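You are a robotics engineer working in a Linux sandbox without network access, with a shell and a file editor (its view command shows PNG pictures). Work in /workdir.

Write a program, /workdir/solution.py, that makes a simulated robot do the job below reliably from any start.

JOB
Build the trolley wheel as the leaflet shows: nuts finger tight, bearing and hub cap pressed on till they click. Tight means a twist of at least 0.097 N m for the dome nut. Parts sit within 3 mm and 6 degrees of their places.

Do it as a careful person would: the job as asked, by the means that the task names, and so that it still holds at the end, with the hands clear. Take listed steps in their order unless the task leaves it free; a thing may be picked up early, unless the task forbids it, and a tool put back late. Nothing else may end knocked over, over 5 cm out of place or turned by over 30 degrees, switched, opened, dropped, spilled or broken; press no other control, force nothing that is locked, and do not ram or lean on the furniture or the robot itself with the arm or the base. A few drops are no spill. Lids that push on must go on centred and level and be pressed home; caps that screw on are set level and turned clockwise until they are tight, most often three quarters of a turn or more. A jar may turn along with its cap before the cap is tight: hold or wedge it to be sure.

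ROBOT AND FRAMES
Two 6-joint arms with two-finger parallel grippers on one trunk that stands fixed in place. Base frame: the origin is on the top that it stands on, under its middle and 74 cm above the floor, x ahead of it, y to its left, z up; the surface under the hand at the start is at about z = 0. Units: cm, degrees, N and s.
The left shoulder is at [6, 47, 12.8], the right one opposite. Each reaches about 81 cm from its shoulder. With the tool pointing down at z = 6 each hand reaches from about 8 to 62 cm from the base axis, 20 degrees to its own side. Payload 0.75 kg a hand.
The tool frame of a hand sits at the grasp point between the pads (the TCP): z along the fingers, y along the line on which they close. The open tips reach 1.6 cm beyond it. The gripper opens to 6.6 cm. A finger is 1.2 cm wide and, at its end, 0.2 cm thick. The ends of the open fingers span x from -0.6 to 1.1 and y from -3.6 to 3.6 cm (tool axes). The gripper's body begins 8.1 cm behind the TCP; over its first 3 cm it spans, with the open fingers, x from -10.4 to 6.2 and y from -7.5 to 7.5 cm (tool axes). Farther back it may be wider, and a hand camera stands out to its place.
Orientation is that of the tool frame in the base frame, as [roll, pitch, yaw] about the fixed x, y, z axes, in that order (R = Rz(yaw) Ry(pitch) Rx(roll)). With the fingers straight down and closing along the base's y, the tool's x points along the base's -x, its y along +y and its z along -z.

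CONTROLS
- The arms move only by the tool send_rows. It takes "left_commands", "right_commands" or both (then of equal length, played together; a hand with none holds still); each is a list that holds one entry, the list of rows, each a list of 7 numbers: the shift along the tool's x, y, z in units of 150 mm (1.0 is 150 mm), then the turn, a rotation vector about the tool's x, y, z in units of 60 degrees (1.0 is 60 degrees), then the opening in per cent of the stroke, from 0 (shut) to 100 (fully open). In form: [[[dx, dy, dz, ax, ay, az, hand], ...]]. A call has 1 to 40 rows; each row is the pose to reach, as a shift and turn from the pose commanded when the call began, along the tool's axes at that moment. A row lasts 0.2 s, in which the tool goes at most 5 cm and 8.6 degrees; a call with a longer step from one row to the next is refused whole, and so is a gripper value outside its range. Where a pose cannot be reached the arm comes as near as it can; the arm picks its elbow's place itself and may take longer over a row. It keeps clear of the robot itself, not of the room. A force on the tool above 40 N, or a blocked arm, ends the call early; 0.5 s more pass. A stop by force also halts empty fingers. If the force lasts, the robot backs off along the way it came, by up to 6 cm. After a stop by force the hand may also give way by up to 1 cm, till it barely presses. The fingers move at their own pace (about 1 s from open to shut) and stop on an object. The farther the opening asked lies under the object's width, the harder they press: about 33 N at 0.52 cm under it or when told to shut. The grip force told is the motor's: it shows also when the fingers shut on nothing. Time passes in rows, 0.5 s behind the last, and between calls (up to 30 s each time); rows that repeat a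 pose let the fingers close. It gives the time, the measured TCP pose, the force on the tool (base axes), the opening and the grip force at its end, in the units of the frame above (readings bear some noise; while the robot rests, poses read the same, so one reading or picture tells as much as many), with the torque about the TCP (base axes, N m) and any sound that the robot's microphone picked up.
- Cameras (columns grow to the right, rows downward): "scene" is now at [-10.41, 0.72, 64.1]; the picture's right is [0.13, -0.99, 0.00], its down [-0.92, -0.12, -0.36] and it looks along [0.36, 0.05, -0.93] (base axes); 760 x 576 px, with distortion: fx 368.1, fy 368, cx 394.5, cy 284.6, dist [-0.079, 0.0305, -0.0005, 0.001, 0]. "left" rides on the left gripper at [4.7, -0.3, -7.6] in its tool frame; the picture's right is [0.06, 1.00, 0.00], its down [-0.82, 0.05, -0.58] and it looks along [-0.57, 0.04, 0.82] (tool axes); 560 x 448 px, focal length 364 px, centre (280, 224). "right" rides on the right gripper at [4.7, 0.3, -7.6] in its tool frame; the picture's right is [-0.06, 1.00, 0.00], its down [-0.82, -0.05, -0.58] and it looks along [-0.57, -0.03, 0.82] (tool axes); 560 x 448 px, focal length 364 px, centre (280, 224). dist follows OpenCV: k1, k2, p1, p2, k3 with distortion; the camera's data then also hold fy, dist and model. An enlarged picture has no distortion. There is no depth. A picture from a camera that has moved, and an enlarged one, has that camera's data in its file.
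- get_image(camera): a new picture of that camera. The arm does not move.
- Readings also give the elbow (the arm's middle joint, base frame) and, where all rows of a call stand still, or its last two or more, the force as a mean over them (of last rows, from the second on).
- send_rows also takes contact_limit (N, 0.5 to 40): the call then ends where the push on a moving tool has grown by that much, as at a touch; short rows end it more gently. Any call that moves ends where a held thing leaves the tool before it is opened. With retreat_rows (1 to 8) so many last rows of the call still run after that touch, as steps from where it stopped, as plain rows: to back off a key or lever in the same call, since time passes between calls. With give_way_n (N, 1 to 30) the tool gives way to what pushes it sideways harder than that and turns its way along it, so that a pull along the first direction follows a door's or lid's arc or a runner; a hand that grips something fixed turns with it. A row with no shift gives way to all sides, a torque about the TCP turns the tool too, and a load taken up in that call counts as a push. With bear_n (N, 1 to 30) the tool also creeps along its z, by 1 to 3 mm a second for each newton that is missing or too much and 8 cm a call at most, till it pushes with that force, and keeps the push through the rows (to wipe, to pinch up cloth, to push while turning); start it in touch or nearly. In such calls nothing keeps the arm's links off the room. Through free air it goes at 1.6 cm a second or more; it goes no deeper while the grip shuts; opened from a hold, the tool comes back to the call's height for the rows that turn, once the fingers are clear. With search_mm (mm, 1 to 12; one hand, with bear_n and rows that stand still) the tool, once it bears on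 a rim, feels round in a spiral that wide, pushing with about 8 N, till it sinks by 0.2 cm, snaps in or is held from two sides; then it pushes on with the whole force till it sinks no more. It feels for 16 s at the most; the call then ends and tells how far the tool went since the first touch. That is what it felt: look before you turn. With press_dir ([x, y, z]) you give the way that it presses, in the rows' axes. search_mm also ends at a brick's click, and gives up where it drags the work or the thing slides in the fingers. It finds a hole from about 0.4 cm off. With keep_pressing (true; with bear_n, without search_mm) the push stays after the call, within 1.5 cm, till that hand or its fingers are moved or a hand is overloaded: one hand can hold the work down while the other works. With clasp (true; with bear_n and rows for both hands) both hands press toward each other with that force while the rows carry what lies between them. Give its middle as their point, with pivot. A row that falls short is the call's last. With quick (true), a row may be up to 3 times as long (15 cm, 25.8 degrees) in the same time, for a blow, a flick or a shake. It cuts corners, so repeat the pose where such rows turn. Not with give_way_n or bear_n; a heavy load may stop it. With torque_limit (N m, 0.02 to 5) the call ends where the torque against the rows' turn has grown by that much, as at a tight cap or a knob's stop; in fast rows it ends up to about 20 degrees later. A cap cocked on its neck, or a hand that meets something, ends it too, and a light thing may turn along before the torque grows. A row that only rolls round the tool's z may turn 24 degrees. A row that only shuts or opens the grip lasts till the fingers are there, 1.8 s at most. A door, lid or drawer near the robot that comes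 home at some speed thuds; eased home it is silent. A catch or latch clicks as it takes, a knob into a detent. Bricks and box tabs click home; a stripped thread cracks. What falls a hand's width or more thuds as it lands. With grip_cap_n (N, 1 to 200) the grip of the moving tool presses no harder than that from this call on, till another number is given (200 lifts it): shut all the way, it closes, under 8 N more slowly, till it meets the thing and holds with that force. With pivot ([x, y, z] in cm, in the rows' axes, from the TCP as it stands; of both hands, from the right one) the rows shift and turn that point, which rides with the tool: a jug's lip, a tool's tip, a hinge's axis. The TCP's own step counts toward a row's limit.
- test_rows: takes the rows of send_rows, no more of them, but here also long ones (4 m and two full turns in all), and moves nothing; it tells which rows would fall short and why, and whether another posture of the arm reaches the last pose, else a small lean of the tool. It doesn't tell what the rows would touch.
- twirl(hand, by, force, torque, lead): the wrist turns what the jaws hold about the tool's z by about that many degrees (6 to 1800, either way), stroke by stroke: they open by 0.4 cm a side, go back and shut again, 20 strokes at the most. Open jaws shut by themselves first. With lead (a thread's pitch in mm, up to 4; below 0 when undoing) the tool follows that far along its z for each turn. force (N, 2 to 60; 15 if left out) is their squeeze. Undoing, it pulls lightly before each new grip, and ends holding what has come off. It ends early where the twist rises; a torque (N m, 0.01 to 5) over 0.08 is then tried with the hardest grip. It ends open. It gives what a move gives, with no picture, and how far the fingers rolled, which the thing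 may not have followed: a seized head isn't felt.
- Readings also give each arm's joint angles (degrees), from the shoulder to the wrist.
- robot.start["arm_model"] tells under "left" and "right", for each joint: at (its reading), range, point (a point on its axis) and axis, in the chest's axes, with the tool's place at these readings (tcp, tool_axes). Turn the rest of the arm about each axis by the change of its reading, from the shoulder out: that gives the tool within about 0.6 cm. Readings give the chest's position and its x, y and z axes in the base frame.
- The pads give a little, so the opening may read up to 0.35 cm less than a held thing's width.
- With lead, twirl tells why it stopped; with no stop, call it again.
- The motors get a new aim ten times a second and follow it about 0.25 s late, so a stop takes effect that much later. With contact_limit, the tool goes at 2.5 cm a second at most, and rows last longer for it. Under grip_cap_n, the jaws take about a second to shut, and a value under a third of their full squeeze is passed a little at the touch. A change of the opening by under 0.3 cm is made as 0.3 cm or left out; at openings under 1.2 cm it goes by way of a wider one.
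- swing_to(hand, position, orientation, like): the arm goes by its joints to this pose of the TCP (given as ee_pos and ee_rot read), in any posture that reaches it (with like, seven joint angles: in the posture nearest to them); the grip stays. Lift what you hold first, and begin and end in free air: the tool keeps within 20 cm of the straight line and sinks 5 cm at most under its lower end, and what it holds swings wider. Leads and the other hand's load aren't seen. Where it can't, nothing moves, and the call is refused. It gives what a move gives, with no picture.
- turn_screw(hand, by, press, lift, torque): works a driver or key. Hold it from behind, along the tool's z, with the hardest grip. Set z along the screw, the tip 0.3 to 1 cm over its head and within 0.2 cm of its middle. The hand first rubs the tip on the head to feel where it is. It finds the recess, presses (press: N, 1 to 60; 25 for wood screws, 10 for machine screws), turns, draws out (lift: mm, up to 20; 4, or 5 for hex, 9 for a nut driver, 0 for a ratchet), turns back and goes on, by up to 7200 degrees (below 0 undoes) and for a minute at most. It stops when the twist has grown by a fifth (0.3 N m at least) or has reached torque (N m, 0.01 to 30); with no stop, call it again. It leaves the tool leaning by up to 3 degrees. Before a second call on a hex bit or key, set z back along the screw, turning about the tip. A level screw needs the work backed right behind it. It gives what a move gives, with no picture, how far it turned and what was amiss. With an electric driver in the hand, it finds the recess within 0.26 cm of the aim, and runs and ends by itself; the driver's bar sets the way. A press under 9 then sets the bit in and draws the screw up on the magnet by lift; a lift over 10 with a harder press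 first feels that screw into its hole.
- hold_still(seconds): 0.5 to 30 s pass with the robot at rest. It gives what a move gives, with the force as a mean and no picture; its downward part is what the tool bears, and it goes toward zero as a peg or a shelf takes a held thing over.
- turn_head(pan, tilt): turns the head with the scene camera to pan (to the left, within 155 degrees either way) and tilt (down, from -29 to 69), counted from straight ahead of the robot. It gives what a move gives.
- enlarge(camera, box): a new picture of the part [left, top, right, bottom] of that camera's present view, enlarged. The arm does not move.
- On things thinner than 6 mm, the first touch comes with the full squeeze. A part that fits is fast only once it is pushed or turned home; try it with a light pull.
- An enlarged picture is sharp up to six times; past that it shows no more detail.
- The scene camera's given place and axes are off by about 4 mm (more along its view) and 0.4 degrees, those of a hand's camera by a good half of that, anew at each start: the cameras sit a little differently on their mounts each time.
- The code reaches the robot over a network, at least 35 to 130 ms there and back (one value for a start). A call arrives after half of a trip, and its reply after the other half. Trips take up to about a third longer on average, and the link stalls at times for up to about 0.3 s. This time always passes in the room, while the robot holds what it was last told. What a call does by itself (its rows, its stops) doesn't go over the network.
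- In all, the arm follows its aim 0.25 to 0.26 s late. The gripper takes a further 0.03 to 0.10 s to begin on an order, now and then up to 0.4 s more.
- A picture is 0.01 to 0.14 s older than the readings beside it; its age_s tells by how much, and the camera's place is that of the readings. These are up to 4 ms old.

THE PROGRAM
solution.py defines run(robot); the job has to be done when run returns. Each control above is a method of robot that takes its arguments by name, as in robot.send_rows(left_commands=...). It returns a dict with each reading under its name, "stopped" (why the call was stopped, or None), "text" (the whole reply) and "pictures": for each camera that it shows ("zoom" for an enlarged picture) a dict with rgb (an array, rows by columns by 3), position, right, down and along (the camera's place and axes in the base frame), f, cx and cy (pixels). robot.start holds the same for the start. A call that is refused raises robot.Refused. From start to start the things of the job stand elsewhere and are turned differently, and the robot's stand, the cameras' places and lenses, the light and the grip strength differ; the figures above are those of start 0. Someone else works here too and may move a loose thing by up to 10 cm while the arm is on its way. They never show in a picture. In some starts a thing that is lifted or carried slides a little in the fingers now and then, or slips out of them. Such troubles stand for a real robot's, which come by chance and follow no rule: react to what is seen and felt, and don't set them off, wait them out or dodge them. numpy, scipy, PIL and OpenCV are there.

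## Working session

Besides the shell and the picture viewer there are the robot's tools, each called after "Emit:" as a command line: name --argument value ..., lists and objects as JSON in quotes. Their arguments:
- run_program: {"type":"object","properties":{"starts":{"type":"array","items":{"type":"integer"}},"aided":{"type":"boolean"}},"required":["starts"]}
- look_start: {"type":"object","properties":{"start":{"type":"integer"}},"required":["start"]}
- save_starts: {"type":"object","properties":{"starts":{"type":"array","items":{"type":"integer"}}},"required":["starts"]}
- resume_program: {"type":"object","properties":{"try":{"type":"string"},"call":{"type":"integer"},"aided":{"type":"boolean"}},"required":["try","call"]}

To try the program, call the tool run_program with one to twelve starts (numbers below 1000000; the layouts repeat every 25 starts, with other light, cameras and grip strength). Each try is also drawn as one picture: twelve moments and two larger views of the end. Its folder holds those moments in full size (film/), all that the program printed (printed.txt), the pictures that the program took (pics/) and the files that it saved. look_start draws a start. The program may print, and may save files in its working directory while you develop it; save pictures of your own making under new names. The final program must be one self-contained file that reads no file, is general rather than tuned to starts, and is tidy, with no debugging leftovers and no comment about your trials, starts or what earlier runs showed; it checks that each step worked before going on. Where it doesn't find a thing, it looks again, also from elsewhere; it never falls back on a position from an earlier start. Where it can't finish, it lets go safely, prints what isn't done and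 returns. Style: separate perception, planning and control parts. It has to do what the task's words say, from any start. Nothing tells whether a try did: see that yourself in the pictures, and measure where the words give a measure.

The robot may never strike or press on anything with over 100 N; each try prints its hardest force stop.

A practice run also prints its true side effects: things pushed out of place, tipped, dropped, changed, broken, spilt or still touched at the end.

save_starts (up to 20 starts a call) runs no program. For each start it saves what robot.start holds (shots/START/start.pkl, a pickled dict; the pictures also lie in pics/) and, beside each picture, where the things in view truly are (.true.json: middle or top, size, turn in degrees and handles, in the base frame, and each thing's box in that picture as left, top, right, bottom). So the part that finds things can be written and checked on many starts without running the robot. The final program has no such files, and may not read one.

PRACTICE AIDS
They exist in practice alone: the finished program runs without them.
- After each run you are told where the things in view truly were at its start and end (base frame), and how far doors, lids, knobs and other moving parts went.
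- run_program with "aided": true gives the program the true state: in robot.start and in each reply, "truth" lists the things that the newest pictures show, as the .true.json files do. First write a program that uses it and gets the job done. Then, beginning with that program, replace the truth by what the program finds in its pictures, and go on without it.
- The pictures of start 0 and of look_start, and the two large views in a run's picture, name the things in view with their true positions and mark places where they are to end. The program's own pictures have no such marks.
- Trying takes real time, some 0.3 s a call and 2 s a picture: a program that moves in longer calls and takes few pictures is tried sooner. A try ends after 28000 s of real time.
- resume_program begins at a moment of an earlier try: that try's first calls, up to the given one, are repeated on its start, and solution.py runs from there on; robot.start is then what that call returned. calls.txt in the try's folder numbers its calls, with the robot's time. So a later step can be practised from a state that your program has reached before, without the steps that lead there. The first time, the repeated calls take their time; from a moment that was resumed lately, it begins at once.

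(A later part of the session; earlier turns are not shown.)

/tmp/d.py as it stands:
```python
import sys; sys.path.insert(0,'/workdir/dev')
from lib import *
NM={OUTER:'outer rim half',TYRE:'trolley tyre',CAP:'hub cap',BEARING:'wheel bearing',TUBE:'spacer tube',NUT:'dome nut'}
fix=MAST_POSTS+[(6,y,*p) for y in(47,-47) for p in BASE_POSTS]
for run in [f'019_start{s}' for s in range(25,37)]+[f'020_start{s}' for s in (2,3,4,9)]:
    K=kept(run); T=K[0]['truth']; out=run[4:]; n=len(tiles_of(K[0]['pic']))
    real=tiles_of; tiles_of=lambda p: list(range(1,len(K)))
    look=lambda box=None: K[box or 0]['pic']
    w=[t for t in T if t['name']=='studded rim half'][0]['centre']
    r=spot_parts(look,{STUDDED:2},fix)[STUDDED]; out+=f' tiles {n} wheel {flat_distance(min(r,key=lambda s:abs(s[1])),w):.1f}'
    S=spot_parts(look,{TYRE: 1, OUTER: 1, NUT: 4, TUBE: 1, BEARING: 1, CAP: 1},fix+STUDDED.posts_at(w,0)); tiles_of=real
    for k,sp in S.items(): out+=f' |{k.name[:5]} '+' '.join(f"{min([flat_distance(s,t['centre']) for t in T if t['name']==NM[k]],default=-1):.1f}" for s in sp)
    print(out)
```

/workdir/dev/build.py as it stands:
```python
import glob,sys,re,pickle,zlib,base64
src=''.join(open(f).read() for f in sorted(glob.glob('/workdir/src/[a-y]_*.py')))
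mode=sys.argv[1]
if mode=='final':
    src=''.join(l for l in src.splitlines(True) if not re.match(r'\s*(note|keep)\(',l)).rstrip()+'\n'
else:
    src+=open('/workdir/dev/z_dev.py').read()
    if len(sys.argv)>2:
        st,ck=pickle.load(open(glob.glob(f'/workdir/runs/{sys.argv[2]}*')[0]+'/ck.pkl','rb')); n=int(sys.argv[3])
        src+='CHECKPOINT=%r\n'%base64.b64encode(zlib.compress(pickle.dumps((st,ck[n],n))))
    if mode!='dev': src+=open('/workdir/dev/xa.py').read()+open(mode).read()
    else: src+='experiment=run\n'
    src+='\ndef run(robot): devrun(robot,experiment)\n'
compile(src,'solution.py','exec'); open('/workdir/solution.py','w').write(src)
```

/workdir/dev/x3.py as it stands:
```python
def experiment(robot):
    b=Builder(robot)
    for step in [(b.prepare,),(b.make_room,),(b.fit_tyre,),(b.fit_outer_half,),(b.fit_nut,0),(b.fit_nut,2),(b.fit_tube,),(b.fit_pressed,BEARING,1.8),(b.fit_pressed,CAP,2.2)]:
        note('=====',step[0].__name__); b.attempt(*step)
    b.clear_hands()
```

```bash
cd /workdir && sed -i 's/real=tiles_of; tiles_of=lambda/import lib; lib.tiles_of=lambda/; s/; tiles_of=real//' /tmp/d.py && python3 /tmp/d.py; python3 dev/build.py dev/x3.py
```

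```text
start25 tiles 15 wheel 0.7 |tyre 0.6 |outer 0.2 |dome  0.1 0.1 0.1 0.1 |space 0.3 |beari 0.2 |hub c 0.1
start26 tiles 15 wheel 0.4 |tyre 0.9 |outer 0.8 |dome  0.7 0.8 0.7 0.7 |space 0.7 |beari 0.7 |hub c 0.6
start27 tiles 15 wheel 1.5 |tyre 1.3 |outer 1.1 |dome  0.8 0.8 0.8 0.9 |space 0.8 |beari 0.9 |hub c 1.1
start28 tiles 15 wheel 1.2 |tyre 1.1 |outer 0.4 |dome  0.5 0.6 0.6 0.6 |space 0.4 |beari 0.6 |hub c 0.7
start29 tiles 16 wheel 0.6 |tyre 0.3 |outer 0.2 |dome  0.3 0.4 0.3 0.2 |space 0.3 |beari 0.2 |hub c 0.6
start30 tiles 17 wheel 0.6 |tyre 0.2 |outer 0.2 |dome  0.3 0.1 0.2 0.2 |space 0.2 |beari 0.2 |hub c 0.3
start31 tiles 15 wheel 0.5 |tyre 0.7 |outer 0.7 |dome  0.6 0.6 0.5 0.6 |space 0.7 |beari 0.5 |hub c 0.7
start32 tiles 15 wheel 1.4 |tyre 1.4 |outer 0.9 |dome  0.7 0.7 0.7 0.7 |space 0.7 |beari 0.6 |hub c 0.8
start33 tiles 15 wheel 0.9 |tyre 0.4 |outer 0.1 |dome  0.1 0.1 0.1 0.1 |space 0.0 |beari 0.2 |hub c 0.3
start34 tiles 15 wheel 0.9 |tyre 1.4 |outer 0.2 |dome  0.2 0.3 0.1 0.2 |space 0.3 |beari 0.2 |hub c 0.1
start35 tiles 15 wheel 1.6 |tyre 1.3 |outer 0.9 |dome  0.7 0.6 0.7 0.7 |space 0.6 |beari 0.7 |hub c 0.9
start36 tiles 15 wheel 0.3 |tyre 0.2 |outer 0.7 |dome  0.8 0.6 0.6 0.6 |space 0.8 |beari 0.6 |hub c 0.7
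start2 tiles 17 wheel 0.9 |tyre 1.0 |outer 0.1 |dome  0.4 0.4 0.3 0.3 |space 0.4 |beari 0.4 |hub c 0.2
start3 tiles 15 wheel 1.7 |tyre  |outer 1.1 |dome  1.0 1.0 1.0 1.0 |space 1.0 |beari 1.0 |hub c 1.0
start4 tiles 12 wheel 1.2 |tyre 1.0 |outer 0.3 |dome  0.2 0.3 0.2 0.1 |space  |beari 0.5 |hub c 0.2
start9 tiles 13 wheel 2.9 |tyre 3.5 |outer 1.7 |dome  1.3 1.3 1.2 1.4 |space 1.3 |beari 1.4 |hub c 1.3
```

Emit:
run_program --starts '[0,3,4]' --aided true

```text
start 0: the program ran to its end; ended at 551 s after 346 calls; force stops 0; side effects: trolley nut3 is still touched; picture: runs/022_start0/film.png
truly, at the start (base frame, cm): studded rim half middle [14.0, -4.4, 3.0], turned -72.0 degrees; trolley tyre middle [15.8, 26.0, 2.5], turned -75.0 degrees; outer rim half middle [26.3, -23.2, 2.0], turned -21.0 degrees; spacer tube middle [20.7, -36.3, 3.4], turned -108.0 degrees; dome nut middle [5.2, -18.9, 0.9], turned -51.0 degrees; dome nut middle [3.8, -15.4, 0.9], turned -106.0 degrees; dome nut middle [3.8, -25.2, 0.9], turned -83.0 degrees; dome nut middle [12.8, -28.2, 0.9], turned -91.0 degrees; wheel bearing middle [9.8, -22.6, 0.4], turned -104.0 degrees; hub cap middle [9.8, -33.7, 0.7], turned -110.0 degrees; peg block middle [20.7, -36.3, 1.2], turned -108.0 degrees
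truly, at the end (base frame, cm): studded rim half middle [15.3, -3.3, 3.0], turned -111.0 degrees; trolley tyre middle [15.3, -3.3, 2.6], turned -90.0 degrees; outer rim half middle [15.3, -3.3, 4.6], turned -21.0 degrees; spacer tube middle [20.7, -36.3, 3.4], turned -108.0 degrees; dome nut middle [5.2, -18.9, 0.9], turned -51.0 degrees; dome nut middle [3.8, -15.4, 0.9], turned -106.0 degrees; dome nut middle [20.8, -6.0, 5.7], turned -122.0 degrees; dome nut middle [18.9, -4.7, 6.0], turned 104.0 degrees; wheel bearing middle [9.8, -22.6, 0.4], turned -104.0 degrees; hub cap middle [9.8, -33.7, 0.7], turned -110.0 degrees; leaflet middle [49.1, 4.0, 13.3], turned -79.0 degrees; peg block middle [20.7, -36.3, 1.2], turned -108.0 degrees
.side, reply["stopped"] or "it fell short"))
<run_path>.Failure: the right hand could not turn: stopped in row 6 (right hand): the held thing left the tool; the commanded pose is now the measured one

start 3: the program ran to its end; ended at 543 s after 348 calls; force stops 0; side effects: none; picture: runs/022_start3/film.png
truly, at the start (base frame, cm): studded rim half middle [22.0, -2.0, 3.0], turned -26.0 degrees; trolley tyre middle [23.3, 24.4, 2.5], turned -89.0 degrees; outer rim half middle [24.9, -20.1, 2.0], turned -52.0 degrees; spacer tube middle [26.5, -37.5, 3.4], turned -84.0 degrees; dome nut middle [4.2, -8.8, 0.9], turned -51.0 degrees; dome nut middle [5.3, -16.0, 0.9], turned -96.0 degrees; dome nut middle [7.1, -25.9, 0.9], turned -90.0 degrees; dome nut middle [11.8, -35.3, 0.9], turned -53.0 degrees; wheel bearing middle [9.4, -8.7, 0.4], turned -58.0 degrees; hub cap middle [12.8, -26.5, 0.7], turned -106.0 degrees; peg block middle [26.5, -37.5, 1.2], turned -84.0 degrees; leaflet middle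 [49.7, 10.4, 13.3], turned -97.0 degrees
truly, at the end (base frame, cm): studded rim half middle [22.2, 1.1, 3.0], turned -82.0 degrees; trolley tyre middle [22.3, 1.1, 2.6], turned 158.0 degrees; outer rim half middle [22.3, 1.1, 4.6], turned -82.0 degrees; dome nut middle [23.0, -1.3, 5.9], turned 170.0 degrees; dome nut middle [22.7, -2.8, 6.0], turned 49.0 degrees; dome nut middle [7.1, -25.9, 0.9], turned -90.0 degrees; dome nut middle [20.4, -37.0, 0.9], turned -40.0 degrees; wheel bearing middle [9.4, -8.7, 0.4], turned -58.0 degrees; hub cap middle [12.8, -26.5, 0.7], turned -106.0 degrees; peg block middle [26.5, -37.5, 1.2], turned -84.0 degrees; leaflet middle [49.7, 10.4, 13.3], turned -97.0 degrees
       ~~~~~~~~~^^^^^^^^^^^^^^^^^
  File "solution.py", line 1379, in grab
    raise Failure("the %s is no longer where it was" % kind.name)
<run_path>.Failure: the dome nut is no longer where it was

start 4: the program ran to its end; ended at 514 s after 408 calls; force stops 0; side effects: trolley nut0 is still touched; picture: runs/022_start4/film.png
truly, at the start (base frame, cm): studded rim half middle [18.1, 5.9, 3.0], turned 162.0 degrees; trolley tyre middle [21.6, -22.6, 2.5], turned 126.0 degrees; outer rim half middle [7.2, 25.2, 2.0], turned 169.0 degrees; spacer tube middle [19.7, 42.3, 3.4], turned 109.0 degrees; dome nut middle [34.2, 18.9, 0.9], turned 113.0 degrees; dome nut middle [28.6, 30.8, 0.9], turned 91.0 degrees; dome nut middle [30.2, 19.1, 0.9], turned 103.0 degrees; dome nut middle [34.7, 25.4, 0.9], turned 109.0 degrees; wheel bearing middle [17.5, 27.1, 0.4], turned 81.0 degrees; hub cap middle [29.3, 36.5, 0.7], turned 95.0 degrees; peg block middle [19.7, 42.3, 1.2], turned 109.0 degrees
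truly, at the end (base frame, cm): studded rim half middle [18.1, 6.0, 3.0], turned 163.0 degrees; trolley tyre middle [18.1, 5.9, 2.6], turned 111.0 degrees; outer rim half middle [18.1, 6.0, 4.6], turned 163.0 degrees; spacer tube middle [19.7, 42.3, 3.4], turned 109.0 degrees; dome nut middle [21.8, 5.2, 6.9], turned -14.0 degrees; dome nut middle [15.8, 20.3, 0.9], turned -16.0 degrees; dome nut middle [30.2, 19.1, 0.9], turned 103.0 degrees; dome nut middle [21.8, 20.4, 0.9], turned -16.0 degrees; wheel bearing middle [17.5, 27.1, 0.4], turned 81.0 degrees; hub cap middle [29.3, 36.5, 0.7], turned 95.0 degrees; peg block middle [19.7, 42.3, 1.2], turned 109.0 degrees; leaflet middle [-18.1, 4.7, 13.3], turned 88.0 degrees
t
    window = self.roll_window(arm)
  File "solution.py", line 1626, in roll_window
    raise Failure("the hand has no room to turn the nut")
<run_path>.Failure: the hand has no room to turn the nut
```

```bash
cd /workdir; wc -l src/*.py dev/*.py; ls runs | tail -8
```

```text
   117 src/a_base.py
   232 src/b_edges.py
   175 src/c_parts.py
   125 src/d_find.py
    96 src/e_hand.py
    45 src/f_kin.py
   314 src/g_arm.py
    26 src/h_room.py
   320 src/j_bench.py
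   290 src/k_build.py
    17 dev/base0.py
    14 dev/build.py
    18 dev/e1.py
    13 dev/e2.py
     8 dev/e3.py
     9 dev/e4.py
    37 dev/e5.py
    45 dev/fing.py
    38 dev/g1.py
    44 dev/geo.py
    31 dev/hough.py
    32 dev/lib.py
    12 dev/mont.py
    41 dev/x1.py
    36 dev/x2.py
     5 dev/x3.py
    22 dev/x4.py
    23 dev/x5.py
    10 dev/x6.py
     0 dev/xa.py
    12 dev/xh.py
    74 dev/z_dev.py
  2281 total
019_start36
020_start2
020_start3
020_start4
020_start9
022_start0
022_start3
022_start4
```

```bash
cd /workdir; cat src/k_build.py
```

```text
# ======================================================================================
# Planning: the steps of the leaflet
# ======================================================================================
PITCH = 0.125                                  # of the studs' thread
THREAD_START = 5.85                            # where a nut's underside rests before it is turned
FREE_RUN = 360 * (THREAD_START - FLANGE_TOP) / PITCH - 200
SEAT_TORQUE, TIGHT_TORQUE = 0.06, 0.145
NUT_OPENING = 2.0
SEATS = {TUBE: POCKET_FLOOR - TUBE_LENGTH, BEARING: POCKET_FLOOR, CAP: 5.4}
ATTEMPTS = 3


class Builder(Bench):
    def attempt(self, step, *arguments):
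        """Runs a step; after a failure it clears the hands and starts the step afresh."""
        self.shunned = []
        for attempt in range(ATTEMPTS):
            self.tried = []
            try:
                return step(*arguments)
            except Failure as failure:
                note("FAILURE", failure)
                if attempt == ATTEMPTS - 1:
                    raise
                self.shunned += self.tried[-1:]
                self.clear_hands()
                if isinstance(failure, WheelLost):
                    self.find_wheel()

    def prepare(self):
        self.find_wheel()
        for arm in sorted(self.arms, key=lambda arm: arm.reach(self.wheel[:3, 3])):
            self.calibrate(arm)
        self.survey()

    def make_room(self):
        """Shifts the studded half a little if the tyre would meet the mast or a loose part."""
        here, posts = self.wheel[:3, 3] * [1, 1, 0], self.obstacles(self.wheel[:3, 3])
        shifts = [distance * direction(angle) for distance in (0, 1.5, 2.5, 3.5) for angle in range(0, 360, 15)]
        shift = min(shifts, key=lambda shift: np.linalg.norm(shift)
                    + 5 * max(0.0, 11.0 - clearance((here + shift)[None], posts)))
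        if np.linalg.norm(shift) > 0:
            arm = self.arm_for(here)
            self.view(arm, here + 3 * UP, 22)
            self.sight_wheel(arm)
            self.grab(arm, STUDDED, self.wheel)
            self.wheel = pose(shift) @ self.wheel
            self.set_down(self.wheel[:3, 3], 0.0)

    # ---- the large parts, guided by the other hand's camera ----
    def watch(self, eye):
        """Places a hand so that it sees the wheel from the side, clear of the other hand."""
        target = apply(self.wheel, 4 * UP)
        views = [((38 - distance) / 4 + (pitch + 20) / 20, eye.viewpoint(target, eye.bearing(target), distance, pitch, angle))
                 for distance in (38, 34, 30) for pitch, angle in ((-20, 27), (-5, 40))]
        eye.travel(self.choose(eye, views, FULL_OPENING, 20)[0], 20, opening=FULL_OPENING)

    def carry_watched(self, hover, offset, tolerance):
        """Brings the load to `hover` above the table, centred on the wheel and turned by `offset` and some
        quarter turns against it. Gives the tool's pose for that."""
        load = self.load
        arm, kind, eye = load.arm, load.kind, self.other(load.arm)
        self.watch(eye)
        self.sight_wheel(eye)
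        goal = self.wheel[:3, 3] + hover * UP
        options = [(0, standing(goal + 2 * UP, yaw_of(self.wheel) + offset + yaw) @ inverse(load.held)) for yaw in range(0, 360, 90)]
        tool, = self.choose(arm, options, 0, carry_height(kind), leaving=goal)
        arm.travel(tool, carry_height(kind))
        expected, spread = load.pose, 3.0
        for _ in range(5):
            fit = locate(eye.look_at(apply(expected, 2.5 * UP), kind.radius + spread), kind, expected, spread, 8.0)
            if fit is None or not arm.holds(kind.width):
                raise Failure("the %s does not show in the hand" % kind.name)
            expected, spread = standing(goal, nearest_yaw(yaw_of(self.wheel), yaw_of(fit.pose), kind.symmetry)), 1.0
            miss = difference(expected, fit.pose)
            tool = pose(load.pose[:3, 3] + miss[:3], turn(miss[3:]) @ load.pose[:3, :3]) @ inverse(load.held)
            note("watched", miss[:3], np.degrees(miss[3:]))
            if np.linalg.norm(miss[:2]) < tolerance and abs(miss[2]) < 0.4 and np.linalg.norm(miss[3:]) < tolerance / 4:
                break
            arm.settle(tool, tolerance, 1.0, 3)
        return tool

    def fit_tyre(self):
        load = self.fetch(TYRE)
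        arm, eye = load.arm, self.other(load.arm)
        seat = raised(self.carry_watched(6.0, 45 - heading(inverse(load.held)[:3, 3]), 0.15), -5.55)
        arm.move(seat, 0.4, free=False)
        note("tyre down", difference(arm.tool, seat))
        if arm.tool[2, 3] - seat[2, 3] > 1.0:
            raise Failure("the tyre does not go down over the studded half")
        self.release(7.0)
        self.park(arm)
        fit = locate(eye.look_at(apply(self.wheel, 2.5 * UP), 11), TYRE, self.wheel, 1.0, 8.0)
        note(truth(self.robot, "trolley tyre"), truth(self.robot, "studded rim half"), self.wheel[:3, 3])
        self.stage, self.loose[TYRE] = TYRED, 0

    def fit_outer_half(self):
        arm = self.fetch(OUTER).arm
        seat = raised(self.carry_watched(STUD_TOP + 0.5, 0, 0.06), RIM_FACE - STUD_TOP - 0.5)
        for height in (2.6, 1.0, 0.0):
            arm.move(raised(seat, height), 0.25, free=False)
            note("outer down", height, difference(arm.tool, raised(seat, height)), arm.reply[arm.side + "_force"])
            if arm.tool[2, 3] - seat[2, 3] > height + 0.25:
                arm.seek(6, 0.3)
                note("searched", difference(arm.tool, seat))
                break
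        if arm.tool[2, 3] - seat[2, 3] > 0.6:
            raise Failure("the outer half does not go down over the studs")
        self.load = None
        arm.grip(OUTER.width + 1.0)
        arm.back_off(4)
        self.stage, self.loose[OUTER] = JOINED, 0
        self.park(arm)
        self.sight_wheel(self.other(arm))
        note(truth(self.robot, "outer rim half"), truth(self.robot, "studded rim half"), truth(self.robot, "trolley tyre"))

    # ---- the small parts, guided by the carrying hand's camera ----
    def check_load(self):
        """Measures how a small part sits in the fingers."""
        load = self.load
        fit = locate_held(load.arm.look_at(apply(load.pose, load.kind.height / 2 * UP), 2.6), load.kind, load.pose)
        if not load.arm.holds(load.kind.width):
            raise Failure("the %s has slipped out of the fingers" % load.kind.name)

    def measure_wheel_closely(self, arm):
        fit = locate(self.wheel_picture(arm, apply(self.wheel, FLANGE_TOP * UP), 7), JOINED, self.wheel, 0.5, 0.5, 6)
        if fit is None:
            raise WheelLost("the wheel does not show beside the fingers")
        self.wheel = standing(fit.pose[:3, 3], nearest_yaw(yaw_of(fit.pose), yaw_of(self.wheel), 90))

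    def bring_over(self, spot, facings):
        """Brings the load to a `spot` in the wheel's frame. `facings` are (cost, facing), also in the wheel's frame.
        Gives the tool's pose."""
        load = self.load
        arm, height = load.arm, carry_height(load.kind)

        def tool_for(facing):
            return self.wheel @ standing(spot, facing) @ inverse(upright_in_hand(load.held))

        _, facing = self.choose(arm, [(cost, tool_for(facing), facing) for cost, facing in facings], 2.0, height, 0, self.wheel[:3, 3])
        view = arm.viewpoint(apply(self.wheel, FLANGE_TOP * UP), yaw_of(self.wheel) + facing, 19, angle=27)
        arm.travel(raised(view, max(0.0, height - view[2, 3])), height)
        self.check_load()
        self.sight_wheel(arm)
        arm.travel(raised(tool_for(facing), 1.5), 0)
        for _ in range(4):
            arm.settle(tool_for(facing), 0.05, 1.2, 3)
            self.check_load()
            self.measure_wheel_closely(arm)
            miss = difference(tool_for(facing), arm.tool)
            note("hover miss", miss[:3], np.degrees(miss[3:]), true_miss(self.robot, load.kind, spot))
            if np.linalg.norm(miss[:2]) < 0.07:
                break
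        return tool_for(facing)

    def height_of(self, arm, kind, seat, most):
        """How far a small part on the wheel stands over its `seat` (wheel's frame), or None if it is not there."""
        target = apply(self.wheel, FLANGE_TOP * UP)
        view = arm.viewpoint(target, facing_of(arm.tool), 17, angle=28)
        arm.travel(view, 0)
        arm.grip(FULL_OPENING)
        self.sight_wheel(arm, 1.5)
        seat = self.wheel @ pose(seat)
        return height_over_seat(arm.look_at(apply(seat, (TOPS[kind][1] + most / 2) * UP), 2.5), kind, seat, most)

    def roll_window(self, arm):
        """The range of the last joint, in degrees, over which the hand can turn where it is."""
        now, ends = np.degrees(arm.angles[5]), []
        for way in (-1, 1):
            for end in way * np.arange(152, -150, -30):
                path = [arm.tool @ pose(rotation=turn_z(angle - now)) for angle in np.linspace(now, end, 30)]
                if crowding(path[-1], 0, MAST_POSTS) < 1.5 and arm.can_follow(path, arm.opening):
                    break
            ends.append(end)
        if ends[1] - ends[0] < 120:
            raise Failure("the hand has no room to turn the nut")
        return ends

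    def regrip(self, arm, anchor, low):
        """Opens, turns back by as many of the nut's flats as there is room for, and shuts."""
        arm.bear(anchor)
        arm.grip(NUT_OPENING)
        arm.roll(anchor, -60 * ((np.degrees(arm.angles[5]) - low + 2) // 60), 20)
        arm.grip(0)
        if not arm.holds(NUT.width):
            raise Failure("the nut is not between the fingers")

    def run_down(self, arm, anchor, window, free_run):
        """Turns a nut stroke by stroke till it meets the flange: briskly for `free_run` degrees, then slowly."""
        turned, start = 0.0, arm.tool[2, 3]
        while turned < FREE_RUN + 1200:
            if window[1] - np.degrees(arm.angles[5]) < 30:
                self.regrip(arm, anchor, window[0])
            room = window[1] - np.degrees(arm.angles[5])
            brisk = free_run - turned > 30
            stroke, stopped = arm.roll(anchor, min(room, free_run - turned if brisk else 180), 20 if brisk else 6, 3.0,
                                       torque_limit=SEAT_TORQUE)
            turned += stroke
            note("stroke", round(turned), arm.tool[2, 3] - start, arm.width, stopped, true_nut(self.robot, anchor))
            if stopped:
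                return
        raise Failure("the nut does not come down")

    def tighten(self, arm, anchor, window):
        """Slackens a seated nut so that the torque is counted from nothing, and turns it slowly till it is tight.
        The hand bears down to keep the wheel from turning along."""
        arm.roll(anchor, -30, 6, 8.0)
        if window[1] - np.degrees(arm.angles[5]) < 70:
            self.regrip(arm, anchor, window[0])
        arm.roll(anchor, 8, 4, 8.0)
        turned, stopped = arm.roll(anchor, 50, 1.5, 8.0, torque_limit=TIGHT_TORQUE)
        note("tight", turned, stopped, arm.width, true_nut(self.robot, anchor))
        if not stopped:
            raise Failure("the nut does not get tight")

    def fit_nut(self, stud):
        arm = self.fetch(NUT).arm
        inward = 90 * stud + 180
        tool = self.bring_over(STUD_PLACES[stud] + (STUD_TOP + 0.25) * UP,
                               [(abs(aside) / 60, inward + aside) for aside in range(-75, 76, 15)])
        window = self.roll_window(arm)
        anchor = raised(tool, THREAD_START - STUD_TOP - 0.4)
        arm.move(anchor, 0.15, free=False)
        note("nut down", difference(arm.tool, anchor), window, true_nut(self.robot, anchor))
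        arm.roll(anchor, window[0] - np.degrees(arm.angles[5]), 15, 2.0)
        self.load, self.nuts[stud] = None, False
        self.loose[NUT] -= 1
        self.run_down(arm, anchor, window, FREE_RUN)
        self.tighten(arm, anchor, window)
        arm.bear(anchor)
        arm.grip(NUT_OPENING)
        arm.lift(3.0, free=False)
        arm.travel(raised(tool, 4.0), 0)
        self.height_of(arm, NUT, STUD_PLACES[stud] + FLANGE_TOP * UP, 0.8)
        note(true_nut(self.robot, anchor))
        self.nuts[stud] = True

    def bring_to_hub(self, kind, height):
        self.fetch(kind)
        return self.bring_over(height * UP, [(0, facing) for facing in range(45, 360, 90)])

    def press_home(self, arm, kind, tool, spread):
        """Presses a part on the hub down with both fingertips, harder and harder till it clicks."""
        anchor = pointing_down((0, 0, 0), facing_of(tool))
        anchor = pose(apply(self.wheel, (BOSS_TOP + kind.height + 0.4) * UP)) @ anchor @ pose([-PAD, 0, -TIP])
        arm.move(raised(anchor, 1.0), 1.0)
        arm.grip(spread)
        arm.settle(anchor, 0.07, 1.0, 3)
        arm.lift(-0.6, 0.3, free=False)
        for force in (5, 5, 10, 10, 15, 20, 25, 28, 28):
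            reply = arm.bear(anchor, force)
            note("press", force, arm.tool[2, 3] - TIP - self.wheel[2, 3], reply[arm.side + "_force"], true_miss(self.robot, kind, UP * 0))
            if "click" in reply["text"] or reply["stopped"]:
                break
        arm.bear(anchor)
        arm.lift(3.0, free=False)

    def fit_tube(self):
        tool = self.bring_to_hub(TUBE, POCKET_FLOOR + 0.35)
        arm = self.load.arm
        for depth in (1.0, POCKET_FLOOR + 0.35 + TUBE.tips - BOSS_TOP - 0.25):
            arm.move(raised(tool, -depth), 0.2, free=False)
            note("tube down", difference(arm.tool, raised(tool, -depth)), true_miss(self.robot, TUBE, UP * 0))
            if arm.tool[2, 3] - tool[2, 3] + depth > 0.35:
                arm.seek(5, 0.3)
                break
        self.load, self.loose[TUBE] = None, 0
        arm.grip(TUBE.width + 0.9)
        arm.back_off(3)
        self.height_of(arm, TUBE, SEATS[TUBE] * UP, 2.5)
        note(true_miss(self.robot, TUBE, UP * 0))

    def fit_pressed(self, kind, spread):
        tool = self.bring_to_hub(kind, BOSS_TOP + 0.3)
        arm = self.load.arm
        arm.move(raised(tool, -0.6), 0.15, free=False)
        note("set on", difference(arm.tool, tool), true_miss(self.robot, kind, UP * 0))
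        for force in (4, 8):
            arm.bear(tool, force)
            note("started", difference(arm.tool, tool), true_miss(self.robot, kind, UP * 0))
        arm.bear(tool)
        self.loose[kind] = 0
        self.release(1.0)
        self.press_home(arm, kind, tool, spread)
        self.height_of(arm, kind, SEATS[kind] * UP, 1.2)
        note(true_miss(self.robot, kind, UP * 0))


def upright_in_hand(held):
    return pose(held[:3, 3], np.diag([-1.0, 1.0, -1.0]))
```

```bash
cd /workdir; cat src/g_arm.py
```

```text
# ======================================================================================
# Control: moving an arm whose joints are soft and stick
# ======================================================================================
FULL_OPENING = 6.6
TIP = 1.58                    # the fingertips lie this far beyond the tool's origin
MAST = np.array([-4.0, 0.0])  # where the mast passes the height of a travelling gripper
MAST_ROOM, BASE_ROOM = 17.0, 20.0
JOINT_STIFFNESS = np.array([4.0, 5.5])  # of shoulder and elbow, in N m per degree


class Failure(Exception):
    """A step that could not be done."""


class WheelLost(Failure):
    """The wheel has to be found anew."""


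def take_picture(robot, camera, box=None):
    if box is None:
        return Picture(robot.get_image(camera=camera)["pictures"][camera])
    return Picture(robot.enlarge(camera=camera, box=box)["pictures"]["zoom"])


def straight(start, goal, pace):
    """Poses on the straight way to `goal`, at most `pace` cm and 6 degrees apart."""
    step = difference(goal, start)
    count = int(np.ceil(max(np.linalg.norm(step[:3]) / pace, np.degrees(np.linalg.norm(step[3:])) / 6, 0.5)))
    return [pose(start[:3, 3] + step[:3] * k / count, turn(step[3:] * k / count) @ start[:3, :3])
            for k in range(1, count + 1)]


def away_from(position, centre, room):
    away = position[:2] - centre[:2]
    return np.r_[centre[:2] + away * max(1.0, room / np.linalg.norm(away)), position[2]]


def through(corners, pace):
    path = []
    for before, after in zip(corners, corners[1:]):
        if np.abs(difference(after, before)).max() > 1e-3:
            path += straight(before, after, pace)
    return path or corners[-1:]


class Arm:
    """One arm. Its goals are true poses of the tool; it turns them into commands that allow for the
    calibration and for how far each joint trails its command in either direction."""

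    def __init__(self, robot, side):
        start = robot.start
        self.robot, self.side = robot, side
        self.chain = Chain(start["arm_model"][side], pose(start["chest position"], np.transpose(start["chest axes"])))
        self.shoulder = self.chain.points[1]
        self.lens = Picture(start["pictures"][side])
        self.told_mount = inverse(self.chain.tool) @ self.lens.camera
        self.calibration = Calibration(self.chain, self.told_mount)
        self.camera_fitted = False
        self.extra_trail = {1: np.zeros(6), -1: np.zeros(6)}
        self.opening = FULL_OPENING
        self.aim = None           # the commanded joint angles; None when the robot has changed them
        self.read(start)

    # ---- readings ----
    def read(self, reply):
        self.reply = reply
        self.width = reply[self.side + "_width"]
        joints = np.radians(reply[self.side + "_joint angles"])[self.chain.used]
        rotation = Rotation.from_euler("xyz", reply[self.side + "_ee_rot"], degrees=True).as_matrix()
        angles = self.chain.solve(pose(reply[self.side + "_ee_pos"], rotation), joints)
        self.angles = joints if angles is None else angles
        return reply

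    @property
    def tool(self):
        return self.calibration.tool(self.angles)

    def bearing(self, position):
        return heading(np.asarray(position)[:2] - self.shoulder[:2])

    def reach(self, position):
        return flat_distance(position, self.shoulder)

    def fit_camera(self):
        """Finds how the camera sits on the hand, from a picture of the open fingers."""
        fit = fit_fingers(take_picture(self.robot, self.side), self.told_mount, self.width)
        note("fingers", self.side, fit.share, difference(inverse(fit.place), self.told_mount))
        if fit.share > 0.75:
            self.calibration.given_mount, self.camera_fitted = inverse(fit.place), True

    def look(self, box=None):
        """A picture from the hand's camera, or a box of it enlarged, with its true pose and the fingers masked."""
        if not self.camera_fitted and self.width > FULL_OPENING - 0.2:
            self.fit_camera()
        picture = take_picture(self.robot, self.side, box)
        angles = self.chain.solve(picture.camera @ inverse(self.told_mount), self.angles)
        self.angles = self.angles if angles is None else angles
        picture.camera = self.tool @ self.calibration.mount()
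        hide_fingers(picture, self.calibration.mount(), self.width)
        return picture

    def look_at(self, point, radius):
        self.lens.camera = self.tool @ self.calibration.mount()
        return self.look(self.lens.box_round(point, radius))

    def viewpoint(self, target, facing, distance, pitch=0.0, angle=20.0):
        """The tool's pose from which the camera has `target` at a distance, `angle` degrees off the fingers."""
        rotation = pointing_down((0, 0, 0), facing, pitch)[:3, :3]
        return pose(target - rotation @ (self.told_mount[:3, 3] + distance * turn_y(-angle) @ UP), rotation)

    # ---- commands ----
    def trail(self, angles, way):
        """How far each joint's command must lead it while it turns in the direction `way`."""
        reach = self.reach(self.chain.forward(angles)[:3, 3])
        usual = ([0.2, 0.6 - 0.017 * reach, 0.1, 0.1, 0.1, 0.2] if way > 0 else
                 [-0.2, -0.05 * reach, -0.65, -0.1, -0.22, -0.2])
        return np.radians(usual) + self.extra_trail[way]

    def lead(self, force=None):
        """How far the command must lead each joint for the hand to bear down with a force. With none, it is
        the middle of the joints' play, where the hand stays and presses on nothing."""
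        lead = (self.trail(self.angles, 1) + self.trail(self.angles, -1)) / 2
        if force is not None:
            torques = -self.chain.jacobian(self.angles)[2, 1:3] * force / 100
            lead[1:3] = self.trail(self.angles, 1)[1:3] + np.radians(torques / JOINT_STIFFNESS)
        return lead

    def rows(self, aims, opening):
        """Rows that lead through the given commanded joint angles."""
        start = self.chain.forward(self.aim)
        poses = [self.chain.forward(aim) for aim in aims]
        return [self.row(inverse(start) @ each, opening) for each in poses]

    @staticmethod
    def row(step, opening):
        return [*map(float, step[:3, 3] / 15), *map(float, np.degrees(rotvec_of(step[:3, :3])) / 60),
                float(np.clip(100 * opening / FULL_OPENING, 0, 100))]

    def send(self, rows, **options):
        return self.read(self.robot.send_rows(**{self.side + "_commands": [rows]}, **options))

    def command(self, aims, **options):
        """Leads the joints' command through the given angles. Gives the robot's reply."""
        reply = self.send(self.rows(aims, self.opening), **options)
        self.aim = None if "short" in reply["text"] else self.angles if reply["stopped"] else aims[-1]
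        return reply

    def take_command(self):
        """Gives the arm a known command where it stands. Only for free air."""
        aim = self.angles + self.lead()
        goal = self.chain.forward(aim)
        like = np.zeros(7)
        like[self.chain.used] = np.degrees(aim)
        try:
            self.read(self.robot.swing_to(hand=self.side, position=goal[:3, 3].tolist(), like=like.tolist(),
                                          orientation=Rotation.from_matrix(goal[:3, :3]).as_euler("xyz", degrees=True).tolist()))
        except self.robot.Refused:
            self.read(self.robot.hold_still(seconds=0.5))
        self.aim = aim

    def plan(self, path):
        """The joint angles along a path of true poses, or None where one is out of reach."""
        angles, result = self.angles, []
        for goal in path:
            angles = self.calibration.angles_for(goal, angles)
            if angles is None or np.any(angles < self.chain.low + 0.05) or np.any(angles > self.chain.high - 0.05):
                return None
            result.append(angles)
        return result

    def follow(self, path, opening=None, free=True, **options):
        """Moves through a list of true poses, one row each. `free` says that nothing is touched on
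        the way, so that the move tells how far the joints trail."""
        if self.aim is None:
            self.take_command()
        self.opening = self.opening if opening is None else opening
        targets = self.plan(path)
        if targets is None:
            raise Failure("a pose is out of the %s arm's reach" % self.side)
        aims, before = [], self.angles
        lead, heading_of = self.aim - self.angles, np.zeros(6)
        for target in targets:
            step = target - before
            wanted = np.where(step > 0, self.trail(target, 1), self.trail(target, -1))
            change = (wanted - lead) * np.minimum(1, np.abs(step) / np.radians(0.08))
            lead = lead + change
            heading_of = np.where(heading_of * step > 0, heading_of + step, np.where(np.abs(step) > 2e-4, step, heading_of))
            if np.abs(change).max() > np.radians(0.5):
                aims.append(before + lead)
            aims.append(target + lead)
            before = target
        aims = self.within_row_limits(aims) + aims[-1:]
        for first in range(0, len(aims), 20):
            reply = self.command(aims[first:first + 20], **options)
            if reply["stopped"] or self.aim is None:
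                raise Failure("the %s arm was stopped: %s" % (self.side, reply["stopped"] or "it fell short"))
        note("moved", self.side, self.tool[:3, 3], difference(self.tool, path[-1])[:3], np.degrees(self.aim - self.angles), np.degrees(heading_of))
        if free:
            for way in (1, -1):
                error = self.aim - self.angles - self.trail(self.angles, way)
                self.extra_trail[way] += 0.5 * np.clip(error, -0.02, 0.02) * (heading_of * way > np.radians(0.25))

    def within_row_limits(self, aims):
        result, before = [], self.aim
        for aim in aims:
            step = difference(self.chain.forward(aim), self.chain.forward(before))
            count = int(np.ceil(max(np.linalg.norm(step[:3]) / 4.5, np.degrees(np.linalg.norm(step[3:])) / 8, 0.5)))
            result += [before + (aim - before) * k / count for k in range(1, count + 1)]
            before = aim
        return result

    def can_follow(self, path, opening, then=()):
        """Whether a path, and some further poses near its end, are in reach and clear of the robot itself."""
        targets = self.plan(path + list(then))
        if targets is None:
            return False
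        if self.aim is None:
            self.take_command()
        picked = np.unique(np.r_[np.linspace(0, len(path) - 1, 30).round(), len(path):len(targets)].astype(int))
        try:
            reply = self.robot.test_rows(**{self.side + "_commands": [self.rows([targets[k] for k in picked], opening)]})
        except self.robot.Refused:
            return False
        return "every row is in reach" in reply["text"]

    def move(self, goal, pace=2.5, **options):
        self.follow(straight(self.tool, goal, pace), **options)

    def lift(self, height, pace=1.0, **options):
        self.move(raised(self.tool, height), pace, **options)

    def settle(self, goal, tolerance=0.06, run_up=1.5, tries=6):
        """Comes to rest at `goal`, taking a run-up from above as often as the joints stick short of it."""
        side = np.cross(UP, direction(self.bearing(goal[:3, 3])))
        start = pose(run_up * (UP + 0.25 * side - 0.2 * np.cross(side, UP))) @ goal
        for _ in range(tries):
            self.move(start)
            self.follow(straight(start, goal, 0.5))
            miss = difference(self.tool, goal)
            if np.linalg.norm(miss[:2]) < tolerance and abs(miss[2]) < 2.5 * tolerance:
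                break

    def in_the_open(self, position):
        return away_from(away_from(position, MAST, MAST_ROOM), self.shoulder, BASE_ROOM)

    def route(self, goal, height):
        """A way to `goal`: up to `height`, across, clear of the mast and the arm's base, then down."""
        start = self.tool
        if flat_distance(start[:3, 3], goal[:3, 3]) < 6 and min(start[2, 3], goal[2, 3]) > height - 6 \
                and np.linalg.norm(difference(goal, start)[3:]) < np.radians(45):
            return straight(start, goal, 2.5)
        ends = [pose(np.r_[end[:2, 3], max(end[2, 3], height)], end[:3, :3]) for end in (start, goal)]
        places = [self.in_the_open(end[:3, 3]) for end in ends]
        twists = [wrap(facing_of(end) - self.bearing(end[:3, 3])) for end in ends]
        leans = [rotvec_of(turn_z(-facing_of(end)) @ end[:3, :3] @ np.diag([-1.0, 1.0, -1.0])) for end in ends]
        count = int(np.ceil(max(np.linalg.norm(places[1] - places[0]) / 2.5, abs(twists[1] - twists[0]) / 6, 1)))
        corners = [start, ends[0]]
        for share in np.arange(count + 1) / count:
            place, twist, lean = (first + share * (last - first) for first, last in (places, twists, leans))
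            place = self.in_the_open(place)
            corners.append(pose(place, turn_z(self.bearing(place) + twist) @ turn(lean) @ np.diag([-1.0, 1.0, -1.0])))
        return through(corners + [ends[1], goal], 3.0)

    def travel(self, goal, height=15.0, **options):
        self.follow(self.route(goal, height), **options)

    # ---- fingers and forces ----
    def grip(self, opening, **options):
        """Opens or shuts the fingers where the hand is."""
        self.opening = opening
        self.send([self.row(np.eye(4), opening)] * 2, **options)

    def holds(self, width):
        return self.opening == 0 and width - 0.45 < self.width < width + 0.3

    def back_off(self, distance):
        """Draws the hand back along its fingers, whatever its command has become."""
        count = int(np.ceil(distance))
        self.send([self.row(pose(-UP * distance * k / count), self.opening) for k in range(1, count + 1)])
        self.aim = None

    def seek(self, force, width):
        """Bears down and feels round in a spiral till what it holds sinks in."""
        self.send([self.row(np.eye(4), self.opening)] * 10, bear_n=force, search_mm=10 * width)
        self.aim = None

    def angles_over(self, anchor):
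        """The readings for the pose `anchor` at the hand's present height and roll."""
        goal = pose(np.r_[anchor[:2, 3], self.tool[2, 3]], turn_z(facing_of(self.tool) - facing_of(anchor)) @ anchor[:3, :3])
        angles = self.calibration.angles_for(goal, self.angles)
        if angles is None or self.aim is None:
            raise Failure("the %s hand has lost its place" % self.side)
        return angles

    def bear(self, anchor, force=None):
        """Presses straight down over `anchor`; with no force, lets up. Gives the robot's reply."""
        goal = self.angles_over(anchor) + self.lead(force)
        aims = self.within_row_limits([(self.aim + goal) / 2, goal])
        return self.command(aims + aims[-1:] * (1 if force is None else 3))

    def roll(self, anchor, degrees, pace, force=None, **options):
        """Turns the hand clockwise about its fingers by `pace` degrees a row, bearing down with a force or none.
        Gives how far it turned and whether a torque limit stopped it."""
        before, start = self.angles[5], self.angles_over(anchor) + self.lead(force)
        start[5] = self.aim[5]
        count = int(np.ceil(abs(degrees) / pace))
        aims = self.within_row_limits([start]) + [start + np.eye(6)[5] * np.radians(degrees) * k / count
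                                                  for k in range(1, count + 1)]
        reply = self.command(aims + aims[-1:], **options)
        if self.aim is None or reply["stopped"] and "torque" not in reply["stopped"]:
            raise Failure("the %s hand could not turn: %s" % (self.side, reply["stopped"] or "it fell short"))
        return np.degrees(self.angles[5] - before), bool(reply["stopped"])
```

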